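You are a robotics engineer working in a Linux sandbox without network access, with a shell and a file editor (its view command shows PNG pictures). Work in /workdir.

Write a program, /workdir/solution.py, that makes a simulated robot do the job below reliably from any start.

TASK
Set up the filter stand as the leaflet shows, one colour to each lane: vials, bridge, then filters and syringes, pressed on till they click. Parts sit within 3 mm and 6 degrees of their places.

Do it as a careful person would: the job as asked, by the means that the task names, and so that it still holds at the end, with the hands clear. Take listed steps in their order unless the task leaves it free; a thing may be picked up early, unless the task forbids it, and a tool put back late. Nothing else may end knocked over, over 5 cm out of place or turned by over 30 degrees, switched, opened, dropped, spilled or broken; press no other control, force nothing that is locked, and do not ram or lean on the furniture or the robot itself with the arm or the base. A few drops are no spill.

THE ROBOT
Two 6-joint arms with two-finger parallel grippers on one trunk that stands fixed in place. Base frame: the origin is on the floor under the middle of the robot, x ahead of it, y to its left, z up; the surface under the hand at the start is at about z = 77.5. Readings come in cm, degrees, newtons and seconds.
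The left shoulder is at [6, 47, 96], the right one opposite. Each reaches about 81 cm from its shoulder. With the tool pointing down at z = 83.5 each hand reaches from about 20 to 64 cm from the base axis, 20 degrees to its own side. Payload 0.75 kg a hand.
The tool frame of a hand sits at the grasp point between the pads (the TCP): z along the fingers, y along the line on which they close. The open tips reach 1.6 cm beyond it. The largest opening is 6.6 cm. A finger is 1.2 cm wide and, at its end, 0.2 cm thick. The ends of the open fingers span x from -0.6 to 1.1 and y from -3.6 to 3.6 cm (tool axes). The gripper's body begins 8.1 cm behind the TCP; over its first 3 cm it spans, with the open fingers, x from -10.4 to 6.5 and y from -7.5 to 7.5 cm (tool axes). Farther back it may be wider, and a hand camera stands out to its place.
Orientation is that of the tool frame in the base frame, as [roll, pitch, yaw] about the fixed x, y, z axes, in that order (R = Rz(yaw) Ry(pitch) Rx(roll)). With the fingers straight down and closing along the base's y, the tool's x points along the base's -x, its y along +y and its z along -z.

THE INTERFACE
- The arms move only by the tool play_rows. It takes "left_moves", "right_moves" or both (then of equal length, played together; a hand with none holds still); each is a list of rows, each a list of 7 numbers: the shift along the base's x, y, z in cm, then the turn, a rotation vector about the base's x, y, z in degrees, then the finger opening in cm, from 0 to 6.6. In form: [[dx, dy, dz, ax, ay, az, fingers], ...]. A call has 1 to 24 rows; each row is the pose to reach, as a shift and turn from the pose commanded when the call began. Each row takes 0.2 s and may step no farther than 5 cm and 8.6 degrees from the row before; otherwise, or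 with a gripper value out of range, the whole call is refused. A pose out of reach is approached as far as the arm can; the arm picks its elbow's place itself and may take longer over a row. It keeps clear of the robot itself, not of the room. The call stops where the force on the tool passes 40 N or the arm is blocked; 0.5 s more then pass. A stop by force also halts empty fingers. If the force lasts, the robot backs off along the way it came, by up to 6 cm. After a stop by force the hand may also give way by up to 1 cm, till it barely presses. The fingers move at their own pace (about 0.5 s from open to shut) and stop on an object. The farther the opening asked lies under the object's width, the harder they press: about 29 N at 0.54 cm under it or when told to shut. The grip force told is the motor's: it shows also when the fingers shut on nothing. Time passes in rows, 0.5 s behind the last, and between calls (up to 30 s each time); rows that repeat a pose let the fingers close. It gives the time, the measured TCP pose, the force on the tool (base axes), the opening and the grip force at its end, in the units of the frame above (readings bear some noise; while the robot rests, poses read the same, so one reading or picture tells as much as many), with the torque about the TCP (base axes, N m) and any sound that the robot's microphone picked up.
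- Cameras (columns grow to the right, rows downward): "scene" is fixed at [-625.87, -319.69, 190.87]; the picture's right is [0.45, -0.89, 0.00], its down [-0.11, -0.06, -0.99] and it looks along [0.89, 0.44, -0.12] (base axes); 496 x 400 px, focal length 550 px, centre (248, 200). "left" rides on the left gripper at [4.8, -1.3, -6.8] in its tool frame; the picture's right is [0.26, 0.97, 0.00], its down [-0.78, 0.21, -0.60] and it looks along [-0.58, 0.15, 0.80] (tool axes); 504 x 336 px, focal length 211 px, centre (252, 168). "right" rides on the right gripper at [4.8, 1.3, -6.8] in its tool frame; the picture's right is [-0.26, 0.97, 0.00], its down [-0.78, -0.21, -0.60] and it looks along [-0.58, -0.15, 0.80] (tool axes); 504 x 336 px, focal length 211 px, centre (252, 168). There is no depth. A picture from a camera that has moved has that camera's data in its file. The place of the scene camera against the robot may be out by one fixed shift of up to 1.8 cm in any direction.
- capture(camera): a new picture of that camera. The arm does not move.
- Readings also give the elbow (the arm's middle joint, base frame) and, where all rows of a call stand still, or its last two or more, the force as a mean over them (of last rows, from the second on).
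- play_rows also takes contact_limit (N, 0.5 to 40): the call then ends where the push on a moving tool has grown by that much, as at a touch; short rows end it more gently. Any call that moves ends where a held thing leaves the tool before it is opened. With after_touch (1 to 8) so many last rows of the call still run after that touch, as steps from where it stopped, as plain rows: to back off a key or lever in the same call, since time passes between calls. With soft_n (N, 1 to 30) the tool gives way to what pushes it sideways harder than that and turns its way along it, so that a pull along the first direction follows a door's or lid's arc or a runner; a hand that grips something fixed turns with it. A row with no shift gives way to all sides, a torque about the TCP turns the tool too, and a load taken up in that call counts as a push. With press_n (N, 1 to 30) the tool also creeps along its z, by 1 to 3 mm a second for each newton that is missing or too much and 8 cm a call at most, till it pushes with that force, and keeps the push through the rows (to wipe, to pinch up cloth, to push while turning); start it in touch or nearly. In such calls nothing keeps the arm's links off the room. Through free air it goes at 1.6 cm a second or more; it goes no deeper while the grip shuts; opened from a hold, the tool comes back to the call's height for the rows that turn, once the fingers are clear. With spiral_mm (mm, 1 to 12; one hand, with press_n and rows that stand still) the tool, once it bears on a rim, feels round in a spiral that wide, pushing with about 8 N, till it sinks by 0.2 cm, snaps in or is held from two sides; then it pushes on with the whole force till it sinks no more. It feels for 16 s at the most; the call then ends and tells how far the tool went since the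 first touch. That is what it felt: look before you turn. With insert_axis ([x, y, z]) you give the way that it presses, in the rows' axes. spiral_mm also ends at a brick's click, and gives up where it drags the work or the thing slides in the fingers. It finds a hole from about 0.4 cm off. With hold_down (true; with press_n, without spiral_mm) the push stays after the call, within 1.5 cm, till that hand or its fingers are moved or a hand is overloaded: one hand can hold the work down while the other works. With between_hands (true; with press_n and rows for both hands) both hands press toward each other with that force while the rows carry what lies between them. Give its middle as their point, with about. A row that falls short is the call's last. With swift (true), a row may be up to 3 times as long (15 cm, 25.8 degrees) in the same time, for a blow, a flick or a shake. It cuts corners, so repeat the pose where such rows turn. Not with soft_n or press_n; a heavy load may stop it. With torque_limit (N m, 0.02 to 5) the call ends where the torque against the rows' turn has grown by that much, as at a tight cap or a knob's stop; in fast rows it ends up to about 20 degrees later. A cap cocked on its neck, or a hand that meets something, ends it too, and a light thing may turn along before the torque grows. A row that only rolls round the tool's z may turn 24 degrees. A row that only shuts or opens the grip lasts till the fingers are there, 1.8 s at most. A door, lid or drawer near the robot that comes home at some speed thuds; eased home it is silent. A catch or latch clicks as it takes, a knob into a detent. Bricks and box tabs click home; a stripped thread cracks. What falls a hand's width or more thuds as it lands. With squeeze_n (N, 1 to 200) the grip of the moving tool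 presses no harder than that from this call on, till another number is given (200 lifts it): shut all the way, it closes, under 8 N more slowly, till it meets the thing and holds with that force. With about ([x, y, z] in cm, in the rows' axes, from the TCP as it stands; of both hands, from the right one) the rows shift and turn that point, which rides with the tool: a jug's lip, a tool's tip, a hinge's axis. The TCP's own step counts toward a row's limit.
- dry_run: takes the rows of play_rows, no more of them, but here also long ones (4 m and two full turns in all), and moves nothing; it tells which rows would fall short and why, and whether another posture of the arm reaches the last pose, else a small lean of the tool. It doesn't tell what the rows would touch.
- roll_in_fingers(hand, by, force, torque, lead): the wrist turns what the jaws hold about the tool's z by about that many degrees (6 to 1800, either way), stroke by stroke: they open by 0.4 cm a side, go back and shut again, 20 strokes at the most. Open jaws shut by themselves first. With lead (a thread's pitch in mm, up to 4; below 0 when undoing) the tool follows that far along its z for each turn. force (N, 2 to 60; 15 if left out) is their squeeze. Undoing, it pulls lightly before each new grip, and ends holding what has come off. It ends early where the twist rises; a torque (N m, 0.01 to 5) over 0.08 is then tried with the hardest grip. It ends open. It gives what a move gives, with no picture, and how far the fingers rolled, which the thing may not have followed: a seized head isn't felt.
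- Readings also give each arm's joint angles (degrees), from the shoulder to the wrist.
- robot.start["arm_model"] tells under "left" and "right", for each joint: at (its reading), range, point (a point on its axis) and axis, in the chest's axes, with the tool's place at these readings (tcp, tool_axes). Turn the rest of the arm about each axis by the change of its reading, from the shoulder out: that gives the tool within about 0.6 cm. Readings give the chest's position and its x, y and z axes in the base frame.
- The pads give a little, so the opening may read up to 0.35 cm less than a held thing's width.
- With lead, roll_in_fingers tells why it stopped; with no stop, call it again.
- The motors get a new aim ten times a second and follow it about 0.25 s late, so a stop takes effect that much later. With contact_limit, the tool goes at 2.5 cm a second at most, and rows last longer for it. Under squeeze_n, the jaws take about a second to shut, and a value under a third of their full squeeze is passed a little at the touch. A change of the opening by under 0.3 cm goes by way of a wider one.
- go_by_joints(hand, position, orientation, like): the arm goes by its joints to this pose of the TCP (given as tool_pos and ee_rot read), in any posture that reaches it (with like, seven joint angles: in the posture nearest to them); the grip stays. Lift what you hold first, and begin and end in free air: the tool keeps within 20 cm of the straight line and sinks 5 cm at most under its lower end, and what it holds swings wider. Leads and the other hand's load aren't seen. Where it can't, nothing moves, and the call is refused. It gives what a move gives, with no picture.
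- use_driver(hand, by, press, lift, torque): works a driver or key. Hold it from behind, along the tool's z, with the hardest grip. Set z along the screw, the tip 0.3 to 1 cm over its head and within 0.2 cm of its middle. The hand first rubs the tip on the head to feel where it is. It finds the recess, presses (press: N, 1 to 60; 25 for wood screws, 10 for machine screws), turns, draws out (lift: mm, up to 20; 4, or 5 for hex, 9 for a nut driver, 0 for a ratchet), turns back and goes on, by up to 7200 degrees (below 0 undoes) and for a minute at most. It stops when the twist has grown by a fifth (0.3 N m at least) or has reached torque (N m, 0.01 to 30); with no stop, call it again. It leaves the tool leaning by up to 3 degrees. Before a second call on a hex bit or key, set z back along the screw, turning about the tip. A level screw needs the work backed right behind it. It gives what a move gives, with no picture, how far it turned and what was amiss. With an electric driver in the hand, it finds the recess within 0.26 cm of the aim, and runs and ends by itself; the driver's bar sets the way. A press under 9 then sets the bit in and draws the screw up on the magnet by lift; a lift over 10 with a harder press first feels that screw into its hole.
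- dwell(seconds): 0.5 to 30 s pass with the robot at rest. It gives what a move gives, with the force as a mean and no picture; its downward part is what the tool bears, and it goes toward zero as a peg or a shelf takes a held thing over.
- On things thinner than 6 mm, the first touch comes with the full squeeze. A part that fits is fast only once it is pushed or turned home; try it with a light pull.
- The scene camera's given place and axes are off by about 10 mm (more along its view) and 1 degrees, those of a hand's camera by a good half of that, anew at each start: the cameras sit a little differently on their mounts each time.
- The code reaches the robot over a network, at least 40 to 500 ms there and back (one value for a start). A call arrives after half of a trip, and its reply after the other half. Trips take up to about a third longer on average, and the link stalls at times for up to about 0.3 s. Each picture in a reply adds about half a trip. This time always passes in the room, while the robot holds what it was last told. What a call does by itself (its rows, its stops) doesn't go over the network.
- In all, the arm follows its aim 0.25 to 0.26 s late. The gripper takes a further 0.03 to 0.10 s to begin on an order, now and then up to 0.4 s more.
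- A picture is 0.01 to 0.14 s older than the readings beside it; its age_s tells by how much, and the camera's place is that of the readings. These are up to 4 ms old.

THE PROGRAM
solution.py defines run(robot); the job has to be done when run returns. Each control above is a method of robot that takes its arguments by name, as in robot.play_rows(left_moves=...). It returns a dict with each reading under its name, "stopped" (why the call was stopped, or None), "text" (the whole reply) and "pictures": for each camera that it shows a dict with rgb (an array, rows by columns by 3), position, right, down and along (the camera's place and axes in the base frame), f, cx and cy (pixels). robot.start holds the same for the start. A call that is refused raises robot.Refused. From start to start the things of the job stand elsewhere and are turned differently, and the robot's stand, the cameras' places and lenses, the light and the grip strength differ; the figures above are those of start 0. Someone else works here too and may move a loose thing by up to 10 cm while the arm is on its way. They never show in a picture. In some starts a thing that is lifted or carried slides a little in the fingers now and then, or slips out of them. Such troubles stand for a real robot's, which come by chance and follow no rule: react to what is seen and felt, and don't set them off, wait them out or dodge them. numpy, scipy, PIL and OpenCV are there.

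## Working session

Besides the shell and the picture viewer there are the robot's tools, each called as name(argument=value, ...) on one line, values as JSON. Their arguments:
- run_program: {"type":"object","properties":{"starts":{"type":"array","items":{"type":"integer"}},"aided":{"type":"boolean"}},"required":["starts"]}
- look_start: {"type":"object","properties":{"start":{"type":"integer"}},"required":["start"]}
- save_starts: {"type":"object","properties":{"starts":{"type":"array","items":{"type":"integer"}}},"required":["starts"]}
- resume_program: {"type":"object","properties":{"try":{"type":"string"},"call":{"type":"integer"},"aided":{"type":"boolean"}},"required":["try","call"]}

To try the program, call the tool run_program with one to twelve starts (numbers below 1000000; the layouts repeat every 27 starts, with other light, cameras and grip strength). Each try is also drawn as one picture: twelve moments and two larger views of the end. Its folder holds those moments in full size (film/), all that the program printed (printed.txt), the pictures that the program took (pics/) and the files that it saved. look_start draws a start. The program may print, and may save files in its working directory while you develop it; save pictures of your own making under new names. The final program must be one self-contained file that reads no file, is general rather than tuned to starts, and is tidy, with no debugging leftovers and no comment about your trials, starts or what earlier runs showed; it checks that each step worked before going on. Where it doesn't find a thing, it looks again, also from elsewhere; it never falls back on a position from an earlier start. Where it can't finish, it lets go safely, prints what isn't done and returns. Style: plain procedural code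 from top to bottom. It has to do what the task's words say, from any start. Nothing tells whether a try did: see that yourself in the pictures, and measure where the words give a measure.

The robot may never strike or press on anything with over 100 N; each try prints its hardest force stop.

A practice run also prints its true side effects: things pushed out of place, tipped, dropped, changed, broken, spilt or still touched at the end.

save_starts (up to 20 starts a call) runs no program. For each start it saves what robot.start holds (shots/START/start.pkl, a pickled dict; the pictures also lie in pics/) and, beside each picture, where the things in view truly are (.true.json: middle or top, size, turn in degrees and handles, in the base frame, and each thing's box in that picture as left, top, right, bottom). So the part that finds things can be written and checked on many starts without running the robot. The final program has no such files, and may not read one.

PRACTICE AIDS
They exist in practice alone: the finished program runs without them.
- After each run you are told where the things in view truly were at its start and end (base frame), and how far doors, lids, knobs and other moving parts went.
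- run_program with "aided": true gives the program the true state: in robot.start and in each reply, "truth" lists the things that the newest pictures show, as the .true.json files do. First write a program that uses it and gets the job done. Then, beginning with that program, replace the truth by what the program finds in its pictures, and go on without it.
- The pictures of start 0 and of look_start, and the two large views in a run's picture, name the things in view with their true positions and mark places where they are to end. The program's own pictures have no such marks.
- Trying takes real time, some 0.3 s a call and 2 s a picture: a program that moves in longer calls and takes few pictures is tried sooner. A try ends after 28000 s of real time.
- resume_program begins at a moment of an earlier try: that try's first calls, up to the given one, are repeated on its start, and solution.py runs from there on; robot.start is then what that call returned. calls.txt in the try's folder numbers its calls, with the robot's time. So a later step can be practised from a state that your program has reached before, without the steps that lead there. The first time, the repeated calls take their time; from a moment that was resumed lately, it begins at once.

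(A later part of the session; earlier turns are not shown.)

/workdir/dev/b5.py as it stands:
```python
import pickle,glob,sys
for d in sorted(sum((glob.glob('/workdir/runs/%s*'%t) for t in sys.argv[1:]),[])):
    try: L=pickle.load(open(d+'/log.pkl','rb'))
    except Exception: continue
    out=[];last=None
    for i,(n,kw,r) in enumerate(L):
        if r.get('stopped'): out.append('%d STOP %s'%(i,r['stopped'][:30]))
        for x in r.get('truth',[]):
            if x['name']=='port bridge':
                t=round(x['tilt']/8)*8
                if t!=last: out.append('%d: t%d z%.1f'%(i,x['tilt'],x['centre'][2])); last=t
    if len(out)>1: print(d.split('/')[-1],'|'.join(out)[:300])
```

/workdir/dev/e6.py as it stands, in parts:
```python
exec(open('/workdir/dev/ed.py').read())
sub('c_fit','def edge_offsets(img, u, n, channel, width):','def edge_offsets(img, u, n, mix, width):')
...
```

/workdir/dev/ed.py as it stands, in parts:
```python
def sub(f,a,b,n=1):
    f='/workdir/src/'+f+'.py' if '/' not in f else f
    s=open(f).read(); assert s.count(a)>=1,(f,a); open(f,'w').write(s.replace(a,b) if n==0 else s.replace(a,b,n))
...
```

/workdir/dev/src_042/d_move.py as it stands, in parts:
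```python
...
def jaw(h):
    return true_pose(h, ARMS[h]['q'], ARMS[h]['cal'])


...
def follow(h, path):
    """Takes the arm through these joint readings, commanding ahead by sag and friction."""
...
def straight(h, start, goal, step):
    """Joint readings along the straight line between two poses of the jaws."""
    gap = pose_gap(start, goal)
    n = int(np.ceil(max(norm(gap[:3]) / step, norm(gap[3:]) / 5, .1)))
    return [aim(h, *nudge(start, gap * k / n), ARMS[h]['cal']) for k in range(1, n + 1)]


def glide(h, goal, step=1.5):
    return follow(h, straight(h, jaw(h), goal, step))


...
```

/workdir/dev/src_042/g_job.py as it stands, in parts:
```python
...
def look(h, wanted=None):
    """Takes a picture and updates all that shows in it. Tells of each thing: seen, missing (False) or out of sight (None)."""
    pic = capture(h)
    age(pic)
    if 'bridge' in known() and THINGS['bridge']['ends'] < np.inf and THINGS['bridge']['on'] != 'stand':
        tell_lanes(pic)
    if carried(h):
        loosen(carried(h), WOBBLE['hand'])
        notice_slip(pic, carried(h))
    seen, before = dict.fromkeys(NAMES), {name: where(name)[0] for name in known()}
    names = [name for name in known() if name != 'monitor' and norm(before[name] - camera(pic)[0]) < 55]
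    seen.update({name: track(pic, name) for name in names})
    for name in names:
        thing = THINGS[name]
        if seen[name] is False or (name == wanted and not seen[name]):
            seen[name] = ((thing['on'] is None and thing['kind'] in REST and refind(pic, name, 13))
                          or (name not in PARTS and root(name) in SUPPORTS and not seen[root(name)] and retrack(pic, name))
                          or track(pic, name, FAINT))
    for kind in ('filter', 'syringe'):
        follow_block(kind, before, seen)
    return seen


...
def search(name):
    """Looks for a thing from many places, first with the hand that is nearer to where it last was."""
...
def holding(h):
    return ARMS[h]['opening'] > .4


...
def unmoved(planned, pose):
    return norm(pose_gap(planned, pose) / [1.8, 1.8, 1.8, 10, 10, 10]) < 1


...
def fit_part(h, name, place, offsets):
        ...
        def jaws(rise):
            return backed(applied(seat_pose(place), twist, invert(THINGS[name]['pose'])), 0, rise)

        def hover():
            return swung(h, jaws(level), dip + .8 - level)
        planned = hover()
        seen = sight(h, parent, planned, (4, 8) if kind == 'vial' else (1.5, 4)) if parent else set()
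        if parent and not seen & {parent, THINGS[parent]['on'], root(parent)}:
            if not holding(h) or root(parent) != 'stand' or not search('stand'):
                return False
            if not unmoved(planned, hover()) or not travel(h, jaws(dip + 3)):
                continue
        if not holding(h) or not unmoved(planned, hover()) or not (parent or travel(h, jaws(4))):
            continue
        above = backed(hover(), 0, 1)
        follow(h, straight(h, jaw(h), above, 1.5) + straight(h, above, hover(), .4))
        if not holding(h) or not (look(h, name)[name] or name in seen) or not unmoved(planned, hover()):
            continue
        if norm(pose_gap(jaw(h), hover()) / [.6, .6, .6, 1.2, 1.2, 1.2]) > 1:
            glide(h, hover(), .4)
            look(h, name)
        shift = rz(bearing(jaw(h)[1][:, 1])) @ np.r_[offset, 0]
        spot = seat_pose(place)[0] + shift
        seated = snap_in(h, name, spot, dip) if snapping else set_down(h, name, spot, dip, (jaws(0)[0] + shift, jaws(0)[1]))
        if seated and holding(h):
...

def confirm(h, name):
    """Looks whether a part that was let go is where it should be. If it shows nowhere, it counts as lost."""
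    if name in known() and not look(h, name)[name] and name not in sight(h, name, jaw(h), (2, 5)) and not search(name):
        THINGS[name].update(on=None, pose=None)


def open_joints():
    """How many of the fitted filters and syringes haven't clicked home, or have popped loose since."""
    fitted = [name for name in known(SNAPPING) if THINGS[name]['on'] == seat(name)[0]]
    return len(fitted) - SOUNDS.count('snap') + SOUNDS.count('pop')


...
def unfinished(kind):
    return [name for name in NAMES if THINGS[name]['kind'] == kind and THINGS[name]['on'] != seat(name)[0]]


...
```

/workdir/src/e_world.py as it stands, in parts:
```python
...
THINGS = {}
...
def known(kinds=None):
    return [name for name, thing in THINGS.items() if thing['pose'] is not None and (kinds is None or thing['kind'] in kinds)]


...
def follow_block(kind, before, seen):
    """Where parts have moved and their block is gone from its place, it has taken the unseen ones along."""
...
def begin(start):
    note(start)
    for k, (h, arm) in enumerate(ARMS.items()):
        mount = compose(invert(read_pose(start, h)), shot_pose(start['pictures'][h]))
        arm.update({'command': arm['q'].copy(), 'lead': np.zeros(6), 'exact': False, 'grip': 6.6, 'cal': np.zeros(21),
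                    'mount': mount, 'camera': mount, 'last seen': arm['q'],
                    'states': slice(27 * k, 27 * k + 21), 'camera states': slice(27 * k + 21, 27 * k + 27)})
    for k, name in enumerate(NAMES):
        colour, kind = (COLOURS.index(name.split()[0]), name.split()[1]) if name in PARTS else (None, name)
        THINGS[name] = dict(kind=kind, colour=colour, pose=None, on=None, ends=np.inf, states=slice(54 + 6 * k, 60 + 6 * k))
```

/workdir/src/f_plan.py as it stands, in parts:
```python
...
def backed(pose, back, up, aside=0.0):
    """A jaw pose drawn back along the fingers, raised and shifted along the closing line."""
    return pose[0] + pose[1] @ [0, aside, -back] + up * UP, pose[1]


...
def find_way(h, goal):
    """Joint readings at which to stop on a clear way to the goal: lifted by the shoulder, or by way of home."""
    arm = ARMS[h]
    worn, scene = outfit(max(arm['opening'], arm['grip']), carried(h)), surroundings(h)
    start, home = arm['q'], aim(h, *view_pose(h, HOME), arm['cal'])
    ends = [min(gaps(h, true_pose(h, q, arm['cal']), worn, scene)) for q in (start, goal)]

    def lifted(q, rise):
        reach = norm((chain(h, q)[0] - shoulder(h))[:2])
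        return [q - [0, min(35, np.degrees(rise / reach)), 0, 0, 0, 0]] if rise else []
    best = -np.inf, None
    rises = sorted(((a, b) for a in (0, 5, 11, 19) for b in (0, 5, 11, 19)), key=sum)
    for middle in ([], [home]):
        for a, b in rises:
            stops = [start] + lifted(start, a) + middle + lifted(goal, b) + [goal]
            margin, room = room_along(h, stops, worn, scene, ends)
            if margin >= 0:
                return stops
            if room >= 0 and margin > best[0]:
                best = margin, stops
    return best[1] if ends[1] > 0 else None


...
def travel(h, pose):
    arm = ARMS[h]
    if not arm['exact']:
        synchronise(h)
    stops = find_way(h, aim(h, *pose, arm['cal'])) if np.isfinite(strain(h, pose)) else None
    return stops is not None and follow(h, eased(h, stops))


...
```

```bash
cd /workdir && cat > dev/b6.py <<'E'
import glob,re,sys,collections
for d in sorted(sum((glob.glob('/workdir/runs/%s*'%t) for t in sys.argv[1:]),[])):
    try: lines=open(d+'/trace.txt').read().split('\n')
    except: continue
    seated=set(); miss=collections.Counter(); worst=collections.Counter(); cur=None
    for l in lines:
        m=re.search(r'deliver (\w+) (\w+)',l)
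        if m: cur=m[1][0]+m[2][0]
        if 'deliver' in l and 'filter' in l: break
        if 'deliver bridge' in l: cur='b'
        if 'fit_part -> True' in l and cur and cur.endswith('v'): seated.add(cur)
        if re.search(r'\d +look ',l) and '->' in l:
            s=l.split('->')[1].split()
            for v in seated:
                if v in s: miss[v]=0
                elif v+'!' in s and 's' in s: miss[v]+=1; worst[v]=max(worst[v],miss[v])
    if worst: print(d[-12:],dict(worst),end=' | ')
E
python3 dev/b6.py 037 041 042 043
```

```text
037_start150 {'yv': 1} | 037_start155 {'yv': 1} | 037_start157 {'gv': 1} | 041_start229 {'yv': 1, 'gv': 1} | 042_start173 {'gv': 10, 'bv': 1} | 043_start162 {'gv': 1} | 043_start173 {'yv': 17, 'gv': 20} | 043_start249 {'yv': 42, 'rv': 1, 'gv': 12} | 043_start251 {'gv': 15, 'yv': 18} | 
```

```bash
cd /workdir && cat > /tmp/e.py <<'E'
exec(open('/workdir/dev/ed.py').read())
sub('g_job','''            if not unmoved(planned, hover()) or not travel(h, jaws(dip + 3)):
                continue
        if not holding(h) or not unmoved(planned, hover()) or not (parent or travel(h, jaws(4))):
            continue
        above = backed(hover(), 0, 1)
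        follow(h, straight(h, jaw(h), above, 1.5) + straight(h, above, hover(), .4))
        if not holding(h)''','''        if not holding(h) or not unmoved(planned, hover()) or not travel(h, backed(hover(), 0, 1.3)):
            continue
        glide(h, hover(), .4)
        if not holding(h)''')
sub('g_job','''    for kind in ('filter', 'syringe'):
        follow_block(kind, before, seen)
    return seen
''','''        thing['misses'] = 0 if seen[name] else thing['misses'] + (seen[name] is False)
    for kind in ('filter', 'syringe'):
        follow_block(kind, before, seen)
    return seen
''')
sub('e_world',"pose=None, on=None, ends=np.inf, states","pose=None, on=None, ends=np.inf, misses=0, states")
sub('g_job','''def open_joints():''','''def check_vials():
    """Looks for seated vials that have repeatedly failed to show, as long as the bridge doesn't cover them."""
    for name in known(['vial']):
        if THINGS[name]['on'] == 'stand' and THINGS[name]['misses'] > 2 and unfinished('bridge') and not search(name):
            THINGS[name].update(on=None, pose=None)


def open_joints():''')
sub('g_job','''        confirm(h, name)
    if open_joints() > joints_open:''','''        confirm(h, name)
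    check_vials()
    if open_joints() > joints_open:''')
E
python3 /tmp/e.py; grep -n "def fit_part" -A42 src/g_job.py
```

```text
224:def fit_part(h, name, place, offsets):
225-    """Carries the part in the hand to a seat and fits it there. Gives False if it is still held, or lost."""
226-    kind, (parent, _, dip) = THINGS[name]['kind'], place
227-    snapping = kind in SNAPPING and parent == seat(name)[0]
228-    level = .15 if snapping else dip
229-    for offset in offsets:
230-        twist = best_twist(h, kind, seat_pose(place), invert(THINGS[name]['pose']), GRIPS[kind]['loose'], surroundings(h))[1]
231-        if twist is None or not holding(h):
232-            return False
233-
234-        def jaws(rise):
235-            return backed(applied(seat_pose(place), twist, invert(THINGS[name]['pose'])), 0, rise)
236-
237-        def hover():
238-            return swung(h, jaws(level), dip + .8 - level)
239-        planned = hover()
240-        seen = sight(h, parent, planned, (4, 8) if kind == 'vial' else (1.5, 4)) if parent else set()
241-        if parent and not seen & {parent, THINGS[parent]['on'], root(parent)}:
242-            if not holding(h) or root(parent) != 'stand' or not search('stand'):
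243-                return False
244-        if not holding(h) or not unmoved(planned, hover()) or not travel(h, backed(hover(), 0, 1.3)):
245-            continue
246-        glide(h, hover(), .4)
247-        if not holding(h) or not (look(h, name)[name] or name in seen) or not unmoved(planned, hover()):
248-            continue
249-        if norm(pose_gap(jaw(h), hover()) / [.6, .6, .6, 1.2, 1.2, 1.2]) > 1:
250-            glide(h, hover(), .4)
251-            look(h, name)
252-        shift = rz(bearing(jaw(h)[1][:, 1])) @ np.r_[offset, 0]
253-        spot = seat_pose(place)[0] + shift
254-        seated = snap_in(h, name, spot, dip) if snapping else set_down(h, name, spot, dip, (jaws(0)[0] + shift, jaws(0)[1]))
255-        if seated and holding(h):
256-            let_go(h, name, place)
257-            return True
258-        glide(h, jaws(dip + 1.3), .5)
259-    return False
260-
261-
262-def lay_down(h, name):
263-    """The last resort: lowers whatever the hand still holds till it meets bare table, and opens."""
264-    above = jaw(h)
265-    for spot in bare_spots(name)[:12] if holding(h) else []:
266-        R = tool_rot(bearing(spot[0] - shoulder(h)), 0)
```

```bash
cd /workdir && sed -i 's/return best\[1\] if ends\[1\] > 0 else None/return best[1] if ends[1] > -.2 else None/' src/f_plan.py && ./mk.sh
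```

```text
(no output)
```

run_program(starts=[249,252,253,254,256,257,258,259,260,261,262,263], aided=true)

```text
start 249: the program ran to its end; ended at 705 s after 444 calls; force stops 0; side effects: none; picture: runs/044_start249/film.png
truly, at the start (base frame, cm): filter stand middle [58.2, 19.0, 82.5], turned -111.0 degrees; port bridge middle [43.0, 16.8, 79.3], turned -94.0 degrees; collecting vial middle [60.8, 53.3, 80.7], turned -40.0 degrees; collecting vial middle [33.0, 16.4, 80.3], turned -30.0 degrees; collecting vial middle [30.5, 46.9, 80.3], turned 57.0 degrees; collecting vial middle [41.8, 45.9, 80.3], turned 58.0 degrees; disc filter middle [36.2, -7.2, 79.9], turned -71.0 degrees; sample syringe middle [60.0, -19.5, 84.4], turned -62.0 degrees; disc filter middle [39.6, -17.0, 79.9], turned -71.0 degrees; sample syringe middle [57.6, -14.9, 84.4], turned -62.0 degrees; disc filter middle [34.6, -2.3, 79.9], turned -71.0 degrees; sample syringe middle [52.6, -5.7, 84.4], turned -62.0 degrees; disc filter middle [37.9, -12.1, 79.9], turned -71.0 degrees; sample syringe middle [55.1, -10.3, 84.4], turned -62.0 degrees; filter block middle [37.1, -9.6, 78.5], turned -71.0 degrees; syringe block middle [56.3, -12.6, 79.9], turned -62.0 degrees
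truly, at the end (base frame, cm): filter stand middle [58.2, 19.0, 82.5], turned -111.0 degrees; port bridge middle [58.2, 18.9, 86.4], turned -111.0 degrees; collecting vial middle [60.8, 26.0, 81.0], turned -12.0 degrees; collecting vial middle [59.1, 21.3, 81.0], turned -98.0 degrees; collecting vial middle [57.3, 16.6, 81.0], turned -138.0 degrees; collecting vial middle [55.5, 11.9, 81.0], turned -130.0 degrees; disc filter middle [60.8, 25.9, 88.9], turned -67.0 degrees; sample syringe middle [60.8, 25.9, 95.7], turned -57.0 degrees; disc filter middle [59.0, 21.3, 88.9], turned -107.0 degrees; sample syringe middle [59.0, 21.3, 95.7], turned -99.0 degrees; disc filter middle [57.3, 16.6, 88.9], turned -74.0 degrees; sample syringe middle [57.3, 16.6, 95.7], turned -41.0 degrees; disc filter middle [55.5, 11.9, 88.9], turned -115.0 degrees; sample syringe middle [55.5, 11.9, 95.7], turned 7.0 degrees; monitor middle [54.4, -46.6, 95.5], turned -102.0 degrees; filter block middle [37.0, -9.7, 78.5], turned -71.0 degrees
The filter stand is set up.
calls 445 cpu 45 heard ['snap', 'snap', 'snap', 'snap', 'snap', 'snap', 'snap', 'snap']

start 252: the program ran to its end; ended at 277 s after 165 calls; force stops 0; side effects: none; picture: runs/044_start252/film.png
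truly, at the start (base frame, cm): filter stand middle [47.9, 23.0, 82.5], turned -91.0 degrees; port bridge middle [31.9, 20.1, 79.3], turned 75.0 degrees; collecting vial middle [67.7, 24.9, 80.3], turned 155.0 degrees; collecting vial middle [57.3, 34.5, 80.3], turned 7.0 degrees; collecting vial middle [32.5, 53.7, 80.3], turned -85.0 degrees; collecting vial middle [33.7, 63.5, 80.3], turned -50.0 degrees; disc filter middle [32.9, -4.1, 79.9], turned -105.0 degrees; sample syringe middle [48.5, -12.2, 84.4], turned -94.0 degrees; disc filter middle [30.2, -14.2, 79.9], turned -105.0 degrees; sample syringe middle [48.9, -7.0, 84.4], turned -94.0 degrees; disc filter middle [34.2, 0.9, 79.9], turned -105.0 degrees; sample syringe middle [49.7, 3.4, 84.4], turned -94.0 degrees; disc filter middle [31.6, -9.2, 79.9], turned -105.0 degrees; sample syringe middle [49.3, -1.8, 84.4], turned -94.0 degrees; filter block middle [32.2, -6.7, 78.5], turned -105.0 degrees; syringe block middle [49.1, -4.4, 79.9], turned -94.0 degrees
truly, at the end (base frame, cm): filter stand middle [47.9, 23.0, 82.5], turned -91.0 degrees; port bridge middle [34.8, 19.2, 79.1], turned 75.0 degrees; collecting vial middle [48.1, 30.5, 81.0], turned -84.0 degrees; collecting vial middle [48.0, 25.5, 81.0], turned 70.0 degrees; collecting vial middle [47.9, 20.4, 81.0], turned 120.0 degrees; collecting vial middle [47.8, 15.4, 81.0], turned 95.0 degrees; disc filter middle [32.9, -4.1, 79.9], turned -105.0 degrees; sample syringe middle [48.5, -12.2, 84.4], turned -94.0 degrees; disc filter middle [30.2, -14.2, 79.9], turned -105.0 degrees; sample syringe middle [48.9, -7.0, 84.4], turned -94.0 degrees; disc filter middle [34.2, 0.9, 79.9], turned -105.0 degrees; sample syringe middle [49.7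, 3.4, 84.4], turned -94.0 degrees; disc filter middle [31.6, -9.2, 79.9], turned -105.0 degrees; sample syringe middle [49.3, -1.8, 84.4], turned -94.0 degrees; monitor middle [49.4, -41.6, 95.5], turned -102.0 degrees; filter block middle [32.2, -6.7, 78.5], turned -105.0 degrees
Not fitted: bridge, red filter, yellow filter, green filter, blue filter, red syringe, yellow syringe, green syringe, blue syringe
calls 166 cpu 46 heard []

start 253: the program ran to its end; ended at 577 s after 278 calls; force stops 0; side effects: none; picture: runs/044_start253/film.png
truly, at the start (base frame, cm): filter stand middle [45.9, 26.4, 82.5], turned -93.0 degrees; port bridge middle [32.2, 15.9, 79.3], turned 92.0 degrees; collecting vial middle [29.0, 54.8, 80.3], turned 176.0 degrees; collecting vial middle [58.3, 29.8, 80.3], turned -114.0 degrees; collecting vial middle [55.6, 44.9, 80.3], turned 108.0 degrees; collecting vial middle [49.2, 64.0, 80.3], turned 57.0 degrees; disc filter middle [41.8, -3.1, 79.9], turned -102.0 degrees; sample syringe middle [55.6, -16.1, 84.4], turned -79.0 degrees; disc filter middle [39.7, -13.3, 79.9], turned -102.0 degrees; disc filter middle [42.9, 2.0, 79.9], turned -102.0 degrees; disc filter middle [40.8, -8.2, 79.9], turned -102.0 degrees; monitor middle [49.4, -41.6, 95.5], turned -102.0 degrees; filter block middle [41.3, -5.7, 78.5], turned -102.0 degrees
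truly, at the end (base frame, cm): filter stand middle [45.9, 26.4, 82.5], turned -93.0 degrees; port bridge middle [36.0, 20.1, 79.2], turned -82.0 degrees; collecting vial middle [46.2, 34.0, 81.0], turned 15.0 degrees; collecting vial middle [46.0, 29.0, 81.0], turned 29.0 degrees; collecting vial middle [45.7, 24.0, 81.0], turned 44.0 degrees; collecting vial middle [45.5, 19.0, 81.0], turned 88.0 degrees; disc filter middle [41.8, -3.1, 79.9], turned -102.0 degrees; sample syringe middle [55.6, -16.1, 84.4], turned -79.0 degrees; disc filter middle [39.7, -13.3, 79.9], turned -102.0 degrees; sample syringe middle [54.6, -11.0, 84.4], turned -79.0 degrees; disc filter middle [42.9, 2.0, 79.9], turned -102.0 degrees; sample syringe middle [52.7, -0.8, 84.4], turned -79.0 degrees; disc filter middle [40.8, -8.2, 79.9], turned -102.0 degrees; sample syringe middle [53.7, -5.9, 84.4], turned -79.0 degrees; monitor middle [49.4, -41.6, 95.5], turned -102.0 degrees; vial tray middle [44.0, 52.0, 78.1], turned -90.0 degrees
Not fitted: bridge, red filter, yellow filter, green filter, blue filter, red syringe, yellow syringe, green syringe, blue syringe
calls 279 cpu 191 heard []

start 254: the program ran to its end; ended at 626 s after 406 calls; force stops 0; side effects: none; picture: runs/044_start254/film.png
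truly, at the start (base frame, cm): filter stand middle [55.3, -6.9, 82.5], turned -10.0 degrees; port bridge middle [31.9, -11.6, 79.3], turned 71.0 degrees; collecting vial middle [50.8, 7.7, 80.3], turned -132.0 degrees; collecting vial middle [61.2, 29.7, 80.3], turned -40.0 degrees; collecting vial middle [36.3, 18.7, 80.3], turned 20.0 degrees; collecting vial middle [45.2, 10.7, 80.3], turned -150.0 degrees; disc filter middle [46.0, -27.1, 79.9], turned -89.0 degrees; disc filter middle [46.1, -37.5, 79.9], turned -89.0 degrees; disc filter middle [45.9, -21.9, 79.9], turned -89.0 degrees; sample syringe middle [65.5, -23.5, 84.4], turned -110.0 degrees; monitor middle [54.4, -66.6, 95.5], turned -102.0 degrees; vial tray middle [49.0, 27.0, 78.1], turned -90.0 degrees
truly, at the end (base frame, cm): filter stand middle [55.3, -6.9, 82.5], turned -10.0 degrees; port bridge middle [55.2, -6.9, 86.4], turned -10.0 degrees; collecting vial middle [47.9, -5.6, 81.0], turned -34.0 degrees; collecting vial middle [52.8, -6.5, 81.0], turned -23.0 degrees; collecting vial middle [57.7, -7.4, 81.0], turned 6.0 degrees; collecting vial middle [62.6, -8.3, 81.0], turned 179.0 degrees; disc filter middle [47.8, -5.6, 88.9], turned 177.0 degrees; sample syringe middle [47.8, -5.6, 95.7], turned -43.0 degrees; disc filter middle [52.7, -6.5, 88.9], turned -7.0 degrees; sample syringe middle [52.7, -6.5, 95.7], turned -68.0 degrees; disc filter middle [57.7, -7.4, 88.9], turned 177.0 degrees; sample syringe middle [57.7, -7.4, 95.7], turned -28.0 degrees; disc filter middle [62.6, -8.3, 88.9], turned -16.0 degrees; sample syringe middle [62.6, -8.3, 95.7], turned 4.0 degrees; filter block middle [46.0, -29.7, 78.5], turned -89.0 degrees
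The filter stand is set up.
calls 407 cpu 47 heard ['snap', 'snap', 'snap', 'snap', 'snap', 'snap', 'snap', 'snap']

start 256: the program ran to its end; ended at 630 s after 403 calls; force stops 0; side effects: none; picture: runs/044_start256/film.png
truly, at the start (base frame, cm): filter stand middle [51.4, 1.8, 82.5], turned 97.0 degrees; port bridge middle [38.2, -12.5, 79.3], turned 79.0 degrees; collecting vial middle [39.7, 12.9, 80.3], turned -41.0 degrees; collecting vial middle [49.6, 31.4, 80.3], turned 148.0 degrees; collecting vial middle [54.8, 18.6, 80.3], turned 82.0 degrees; collecting vial middle [63.2, 33.4, 80.7], turned 64.0 degrees; disc filter middle [49.1, -24.6, 79.9], turned -95.0 degrees; sample syringe middle [61.2, -31.5, 84.4], turned -120.0 degrees; disc filter middle [48.3, -34.9, 79.9], turned -95.0 degrees; sample syringe middle [63.8, -27.0, 84.4], turned -120.0 degrees; disc filter middle [49.6, -19.4, 79.9], turned -95.0 degrees; sample syringe middle [69.0, -18.0, 84.4], turned -120.0 degrees; disc filter middle [48.7, -29.7, 79.9], turned -95.0 degrees; sample syringe middle [66.4, -22.5, 84.4], turned -120.0 degrees; filter block middle [48.9, -27.2, 78.5], turned -95.0 degrees; syringe block middle [65.1, -24.7, 79.9], turned -120.0 degrees
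truly, at the end (base frame, cm): filter stand middle [51.4, 1.8, 82.5], turned 97.0 degrees; port bridge middle [51.4, 1.8, 86.4], turned 97.0 degrees; collecting vial middle [52.4, -5.7, 81.0], turned -13.0 degrees; collecting vial middle [51.8, -0.6, 81.0], turned -114.0 degrees; collecting vial middle [51.2, 4.3, 81.0], turned 59.0 degrees; disc filter middle [52.4, -5.7, 88.9], turned 6.0 degrees; sample syringe middle [52.4, -5.7, 95.7], turned -91.0 degrees; disc filter middle [51.8, -0.7, 88.9], turned 23.0 degrees; sample syringe middle [51.8, -0.7, 95.7], turned -83.0 degrees; disc filter middle [51.1, 4.3, 88.9], turned -161.0 degrees; sample syringe middle [51.1, 4.3, 95.7], turned -84.0 degrees; disc filter middle [50.5, 9.2, 88.9], turned 7.0 degrees; sample syringe middle [50.5, 9.2, 95.7], turned -62.0 degrees; filter block middle [49.0, -27.2, 78.5], turned -95.0 degrees
The filter stand is set up.
calls 404 cpu 44 heard ['snap', 'snap', 'snap', 'snap', 'snap', 'snap', 'pop', 'snap', 'snap', 'snap']

start 257: the program ran to its end; ended at 767 s after 379 calls; force stops 0; side effects: none; picture: runs/044_start257/film.png
truly, at the start (base frame, cm): filter stand middle [56.0, -0.3, 82.5], turned -82.0 degrees; port bridge middle [34.2, -3.1, 79.3], turned -110.0 degrees; collecting vial middle [40.0, 17.1, 80.3], turned -27.0 degrees; collecting vial middle [39.6, 34.7, 80.3], turned 49.0 degrees; collecting vial middle [46.3, 18.6, 80.3], turned 80.0 degrees; collecting vial middle [53.7, 40.3, 80.3], turned -23.0 degrees; disc filter middle [34.5, -26.7, 79.9], turned -107.0 degrees; sample syringe middle [54.5, -37.3, 84.4], turned -97.0 degrees; disc filter middle [31.5, -36.7, 79.9], turned -107.0 degrees; sample syringe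 middle [55.1, -32.1, 84.4], turned -97.0 degrees; disc filter middle [35.9, -21.7, 79.9], turned -107.0 degrees; sample syringe middle [56.3, -21.8, 84.4], turned -97.0 degrees; disc filter middle [33.0, -31.7, 79.9], turned -107.0 degrees; sample syringe middle [55.7, -27.0, 84.4], turned -97.0 degrees; filter block middle [33.7, -29.2, 78.5], turned -107.0 degrees; syringe block middle [55.4, -29.6, 79.9], turned -97.0 degrees
truly, at the end (base frame, cm): filter stand middle [56.0, -0.3, 82.5], turned -82.0 degrees; port bridge middle [56.0, -0.3, 86.4], turned -82.0 degrees; collecting vial middle [55.6, 2.3, 81.0], turned 131.0 degrees; collecting vial middle [56.3, -2.8, 81.0], turned -166.0 degrees; collecting vial middle [57.0, -7.6, 81.0], turned 43.0 degrees; disc filter middle [55.6, 2.2, 88.9], turned 25.0 degrees; sample syringe middle [55.6, 2.2, 95.7], turned -46.0 degrees; disc filter middle [56.3, -2.7, 88.9], turned -159.0 degrees; sample syringe middle [56.3, -2.7, 95.7], turned -38.0 degrees; disc filter middle [57.1, -7.7, 88.9], turned -8.0 degrees; sample syringe middle [57.1, -7.7, 95.7], turned -5.0 degrees; filter block middle [33.7, -29.2, 78.5], turned -107.0 degrees; syringe block middle [55.5, -29.5, 79.9], turned -97.0 degrees
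The filter stand is set up.
calls 380 cpu 51 heard ['snap', 'snap', 'snap', 'snap', 'snap', 'snap', 'snap', 'snap']

start 258: the program ran to its end; ended at 751 s after 437 calls; force stops 0; side effects: none; picture: runs/044_start258/film.png
truly, at the start (base frame, cm): filter stand middle [57.1, -2.7, 82.5], turned 70.0 degrees; port bridge middle [40.0, 3.0, 79.3], turned 77.0 degrees; collecting vial middle [54.1, 16.3, 80.3], turned 119.0 degrees; collecting vial middle [32.3, 26.0, 80.3], turned -14.0 degrees; collecting vial middle [31.2, 33.0, 80.3], turned 81.0 degrees; collecting vial middle [31.3, 14.1, 80.3], turned -179.0 degrees; disc filter middle [42.8, -27.6, 79.9], turned -95.0 degrees; sample syringe middle [60.1, -38.7, 84.4], turned -84.0 degrees; disc filter middle [41.8, -38.0, 79.9], turned -95.0 degrees; sample syringe middle [59.6, -33.5, 84.4], turned -84.0 degrees; disc filter middle [43.3, -22.4, 79.9], turned -95.0 degrees; sample syringe middle [58.5, -23.2, 84.4], turned -84.0 degrees; disc filter middle [42.3, -32.8, 79.9], turned -95.0 degrees; sample syringe middle [59.0, -28.4, 84.4], turned -84.0 degrees; filter block middle [42.5, -30.2, 78.5], turned -95.0 degrees; syringe block middle [59.3, -30.9, 79.9], turned -84.0 degrees
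truly, at the end (base frame, cm): filter stand middle [57.1, -2.7, 82.5], turned 70.0 degrees; port bridge middle [57.1, -2.8, 86.4], turned 70.0 degrees; collecting vial middle [54.5, -9.8, 81.0], turned -175.0 degrees; collecting vial middle [56.2, -5.1, 81.0], turned -107.0 degrees; collecting vial middle [57.9, -0.4, 81.0], turned -171.0 degrees; collecting vial middle [59.7, 4.3, 81.0], turned 127.0 degrees; disc filter middle [54.5, -9.8, 88.9], turned 171.0 degrees; sample syringe middle [54.5, -9.8, 95.7], turned 28.0 degrees; disc filter middle [56.2, -5.1, 88.9], turned 3.0 degrees; sample syringe middle [56.2, -5.1, 95.7], turned 6.0 degrees; disc filter middle [57.9, -0.4, 88.9], turned 11.0 degrees; sample syringe middle [57.9, -0.4, 95.7], turned -57.0 degrees; disc filter middle [59.7, 4.3, 88.9], turned -10.0 degrees; sample syringe middle [59.7, 4.3, 95.7], turned -45.0 degrees; filter block middle [42.4, -30.3, 78.5], turned -95.0 degrees; vial tray middle [49.0, 27.0, 78.1], turned -90.0 degrees
The filter stand is set up.
calls 438 cpu 58 heard ['snap', 'snap', 'snap', 'snap', 'snap', 'snap', 'snap', 'snap']

start 259: the program ran to its end; ended at 661 s after 405 calls; force stops 0; side effects: none; picture: runs/044_start259/film.png
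truly, at the start (base frame, cm): filter stand middle [54.6, -0.9, 82.5], turned 100.0 degrees; port bridge middle [42.6, -3.8, 79.3], turned 97.0 degrees; collecting vial middle [32.1, 16.6, 80.3], turned 29.0 degrees; disc filter middle [49.2, -31.5, 79.9], turned -108.0 degrees; sample syringe middle [68.4, -36.7, 84.4], turned -77.0 degrees; sample syringe middle [67.2, -31.7, 84.4], turned -77.0 degrees; disc filter middle [50.8, -26.5, 79.9], turned -108.0 degrees; sample syringe middle [64.8, -21.5, 84.4], turned -77.0 degrees; disc filter middle [47.6, -36.4, 79.9], turned -108.0 degrees; sample syringe middle [66.0, -26.6, 84.4], turned -77.0 degrees; filter block middle [48.4, -34.0, 78.5], turned -108.0 degrees
truly, at the end (base frame, cm): filter stand middle [54.6, -0.9, 82.5], turned 100.0 degrees; port bridge middle [54.6, -0.9, 86.4], turned 100.0 degrees; collecting vial middle [56.0, -8.2, 81.0], turned 14.0 degrees; collecting vial middle [55.1, -3.4, 81.0], turned -3.0 degrees; collecting vial middle [54.2, 1.5, 81.0], turned -178.0 degrees; collecting vial middle [53.3, 6.5, 81.0], turned -29.0 degrees; disc filter middle [55.9, -8.3, 88.9], turned -4.0 degrees; sample syringe middle [55.9, -8.3, 95.7], turned 11.0 degrees; disc filter middle [55.1, -3.4, 88.9], turned 20.0 degrees; sample syringe middle [55.1, -3.4, 95.7], turned 11.0 degrees; disc filter middle [54.2, 1.5, 88.9], turned 12.0 degrees; sample syringe middle [54.2, 1.5, 95.7], turned -21.0 degrees; disc filter middle [53.3, 6.4, 88.9], turned 4.0 degrees; sample syringe middle [53.3, 6.4, 95.7], turned -44.0 degrees; filter block middle [48.3, -34.0, 78.5], turned -108.0 degrees
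The filter stand is set up.
calls 406 cpu 53 heard ['snap', 'snap', 'snap', 'snap', 'snap', 'snap', 'snap', 'snap']

start 260: the program ran to its end; ended at 837 s after 460 calls; force stops 0; side effects: none; picture: runs/044_start260/film.png
truly, at the start (base frame, cm): filter stand middle [49.9, 22.7, 82.5], turned 93.0 degrees; port bridge middle [35.7, 23.3, 79.3], turned -81.0 degrees; collecting vial middle [27.7, 36.4, 80.3], turned -50.0 degrees; collecting vial middle [62.9, 16.7, 80.3], turned 13.0 degrees; collecting vial middle [39.9, 42.7, 80.3], turned -43.0 degrees; collecting vial middle [48.0, 54.6, 80.7], turned -86.0 degrees; disc filter middle [36.7, -6.1, 79.9], turned -83.0 degrees; sample syringe middle [58.1, -14.0, 84.4], turned -61.0 degrees; disc filter middle [37.9, -16.5, 79.9], turned -83.0 degrees; sample syringe middle [55.6, -9.5, 84.4], turned -61.0 degrees; disc filter middle [36.0, -1.0, 79.9], turned -83.0 degrees; sample syringe middle [50.4, -0.4, 84.4], turned -61.0 degrees; disc filter middle [37.3, -11.3, 79.9], turned -83.0 degrees; sample syringe middle [53.0, -4.9, 84.4], turned -61.0 degrees; filter block middle [37.0, -8.7, 78.5], turned -83.0 degrees; syringe block middle [54.3, -7.2, 79.9], turned -61.0 degrees
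truly, at the end (base frame, cm): filter stand middle [49.8, 22.7, 82.5], turned 93.0 degrees; port bridge middle [49.8, 22.7, 86.4], turned 94.0 degrees; collecting vial middle [49.7, 25.1, 81.0], turned -49.0 degrees; collecting vial middle [49.3, 30.2, 81.0], turned -116.0 degrees; disc filter middle [50.3, 15.2, 88.9], turned -73.0 degrees; sample syringe middle [50.3, 15.2, 95.7], turned 21.0 degrees; disc filter middle [50.0, 20.2, 88.9], turned 28.0 degrees; sample syringe middle [50.0, 20.2, 95.7], turned 28.0 degrees; disc filter middle [49.7, 25.2, 88.9], turned -81.0 degrees; sample syringe middle [49.7, 25.2, 95.7], turned 6.0 degrees; disc filter middle [49.4, 30.2, 88.9], turned 38.0 degrees; sample syringe middle [49.4, 30.2, 95.7], turned -155.0 degrees; monitor middle [49.4, -41.6, 95.5], turned -102.0 degrees; filter block middle [37.0, -8.7, 78.5], turned -83.0 degrees
The filter stand is set up.
calls 461 cpu 107 heard ['snap', 'snap', 'snap', 'snap', 'snap, pop', 'snap', 'snap', 'snap, pop', 'snap', 'snap']

start 261: the program ran to its end; ended at 722 s after 383 calls; force stops 0; side effects: none; picture: runs/044_start261/film.png
truly, at the start (base frame, cm): filter stand middle [43.9, 25.9, 82.5], turned -85.0 degrees; port bridge middle [31.9, 40.4, 79.3], turned -90.0 degrees; collecting vial middle [57.4, 22.6, 80.3], turned -86.0 degrees; collecting vial middle [55.8, 31.2, 80.3], turned 34.0 degrees; collecting vial middle [32.0, 19.5, 80.3], turned -45.0 degrees; collecting vial middle [61.2, 33.5, 80.3], turned -75.0 degrees; disc filter middle [33.4, -5.3, 79.9], turned -73.0 degrees; sample syringe middle [53.2, -11.8, 84.4], turned -70.0 degrees; disc filter middle [36.4, -15.3, 79.9], turned -73.0 degrees; sample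 syringe middle [51.3, -6.9, 84.4], turned -70.0 degrees; disc filter middle [31.8, -0.3, 79.9], turned -73.0 degrees; disc filter middle [34.9, -10.3, 79.9], turned -73.0 degrees; sample syringe middle [49.5, -2.0, 84.4], turned -70.0 degrees; filter block middle [34.1, -7.8, 78.5], turned -73.0 degrees; syringe block middle [50.4, -4.5, 79.9], turned -70.0 degrees; monitor middle [49.4, -41.6, 95.5], turned -102.0 degrees
truly, at the end (base frame, cm): filter stand middle [43.9, 25.9, 82.5], turned -85.0 degrees; port bridge middle [43.9, 25.9, 86.4], turned -85.0 degrees; collecting vial middle [44.1, 23.4, 81.0], turned 98.0 degrees; collecting vial middle [44.5, 18.4, 81.0], turned -172.0 degrees; disc filter middle [43.1, 33.4, 88.9], turned -66.0 degrees; sample syringe middle [43.1, 33.4, 95.7], turned -150.0 degrees; disc filter middle [43.6, 28.4, 88.9], turned 47.0 degrees; sample syringe middle [43.6, 28.4, 95.7], turned -175.0 degrees; disc filter middle [44.1, 23.4, 88.9], turned 135.0 degrees; sample syringe middle [44.1, 23.4, 95.7], turned 2.0 degrees; disc filter middle [44.6, 18.5, 88.9], turned -74.0 degrees; sample syringe middle [44.6, 18.5, 95.7], turned -6.0 degrees; monitor middle [49.4, -41.6, 95.5], turned -102.0 degrees; filter block middle [34.1, -7.7, 78.5], turned -73.0 degrees; vial tray middle [44.0, 52.0, 78.1], turned -90.0 degrees
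The filter stand is set up.
calls 384 cpu 44 heard ['snap', 'snap', 'snap', 'snap', 'snap, pop', 'snap', 'snap', 'snap', 'snap']

start 262: the program ran to its end; ended at 685 s after 388 calls; force stops 0; side effects: none; picture: runs/044_start262/film.png
truly, at the start (base frame, cm): filter stand middle [52.4, -5.6, 82.5], turned 97.0 degrees; port bridge middle [40.2, -3.9, 79.3], turned 78.0 degrees; collecting vial middle [65.0, 1.7, 80.3], turned -98.0 degrees; collecting vial middle [35.3, 12.3, 80.3], turned -163.0 degrees; collecting vial middle [37.3, 18.2, 80.3], turned 40.0 degrees; collecting vial middle [61.0, 13.3, 80.3], turned -93.0 degrees; disc filter middle [42.1, -36.2, 79.9], turned -97.0 degrees; sample syringe middle [54.5, -43.7, 84.4], turned -121.0 degrees; disc filter middle [40.8, -46.5, 79.9], turned -97.0 degrees; sample syringe middle [57.2, -39.2, 84.4], turned -121.0 degrees; disc filter middle [42.8, -31.0, 79.9], turned -97.0 degrees; sample syringe middle [62.5, -30.3, 84.4], turned -121.0 degrees; disc filter middle [41.4, -41.4, 79.9], turned -97.0 degrees; sample syringe middle [59.8, -34.8, 84.4], turned -121.0 degrees; filter block middle [41.8, -38.8, 78.5], turned -97.0 degrees; vial tray middle [49.0, 22.0, 78.1], turned -90.0 degrees
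truly, at the end (base frame, cm): filter stand middle [52.4, -5.6, 82.5], turned 97.0 degrees; port bridge middle [52.4, -5.6, 86.4], turned 97.0 degrees; collecting vial middle [53.3, -12.9, 81.0], turned -165.0 degrees; collecting vial middle [52.7, -8.0, 81.0], turned 155.0 degrees; collecting vial middle [52.1, -3.0, 81.0], turned -107.0 degrees; collecting vial middle [51.5, 1.9, 81.0], turned -145.0 degrees; disc filter middle [53.2, -13.0, 88.9], turned 4.0 degrees; sample syringe middle [53.2, -13.0, 95.7], turned 28.0 degrees; disc filter middle [52.7, -8.1, 88.9], turned 75.0 degrees; sample syringe middle [52.7, -8.1, 95.7], turned 4.0 degrees; disc filter middle [52.1, -3.1, 88.9], turned -172.0 degrees; sample syringe middle [52.1, -3.1, 95.7], turned -20.0 degrees; disc filter middle [51.5, 1.9, 88.9], turned 12.0 degrees; sample syringe middle [51.5, 1.9, 95.7], turned -76.0 degrees; filter block middle [41.7, -38.8, 78.5], turned -97.0 degrees; vial tray middle [49.0, 22.0, 78.1], turned -90.0 degrees
The filter stand is set up.
calls 389 cpu 101 heard ['snap', 'snap', 'snap', 'snap', 'snap', 'snap', 'snap', 'snap']

start 263: the program ran to its end; ended at 653 s after 394 calls; force stops 0; side effects: none; picture: runs/044_start263/film.png
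truly, at the start (base frame, cm): filter stand middle [41.9, -5.3, 82.5], turned -98.0 degrees; sample syringe middle [54.9, -46.6, 84.4], turned -63.0 degrees; sample syringe middle [52.6, -41.9, 84.4], turned -63.0 degrees; disc filter middle [32.5, -32.8, 79.9], turned -114.0 degrees; sample syringe middle [47.8, -32.7, 84.4], turned -63.0 degrees; sample syringe middle [50.2, -37.3, 84.4], turned -63.0 degrees; filter block middle [29.4, -39.9, 78.5], turned -114.0 degrees; syringe block middle [51.4, -39.6, 79.9], turned -63.0 degrees; monitor middle [49.4, -76.6, 95.5], turned -102.0 degrees
truly, at the end (base frame, cm): filter stand middle [41.9, -5.3, 82.5], turned -98.0 degrees; port bridge middle [41.9, -5.4, 86.4], turned -98.0 degrees; collecting vial middle [41.6, -7.8, 81.0], turned -47.0 degrees; collecting vial middle [40.9, -12.8, 81.0], turned 151.0 degrees; disc filter middle [42.9, 2.1, 88.9], turned 161.0 degrees; sample syringe middle [42.9, 2.1, 95.7], turned 19.0 degrees; disc filter middle [42.2, -2.9, 88.9], turned 1.0 degrees; sample syringe middle [42.2, -2.9, 95.7], turned 11.0 degrees; disc filter middle [41.6, -7.8, 88.9], turned 24.0 degrees; sample syringe middle [41.6, -7.8, 95.7], turned 156.0 degrees; disc filter middle [40.9, -12.8, 88.9], turned -7.0 degrees; sample syringe middle [40.9, -12.8, 95.7], turned 171.0 degrees; filter block middle [29.4, -40.0, 78.5], turned -114.0 degrees; vial tray middle [44.0, 17.0, 78.1], turned -90.0 degrees; syringe block middle [51.4, -39.6, 79.9], turned -63.0 degrees
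The filter stand is set up.
calls 395 cpu 47 heard ['snap', 'snap', 'snap', 'snap', 'snap', 'snap', 'snap', 'snap']
```

```bash
cd /workdir && ls && wc -l src/*.py && python3 dev/b5.py 044 2>&1 | tail -60
```

```text
dev
mk.sh
pics
runs
shots
solution.py
src
start0
view
  115 src/a_kin.py
  192 src/b_shape.py
  115 src/c_fit.py
  148 src/d_move.py
  573 src/e_world.py
  346 src/f_plan.py
  374 src/g_job.py
 1863 total
044_start252 0: t0 z79.3|149: t90 z79.1
044_start253 0: t0 z79.3|147: t6 z79.5|148: t15 z79.6|149: t90 z79.1|152: t93 z90.8|153: t90 z90.3|183: t144 z79.2
044_start260 0: t0 z79.3|206: t18 z92.9|207: t0 z91.4
044_start262 0: t0 z79.3|163: t16 z102.3|165: t8 z106.7|167: t0 z91.0
```

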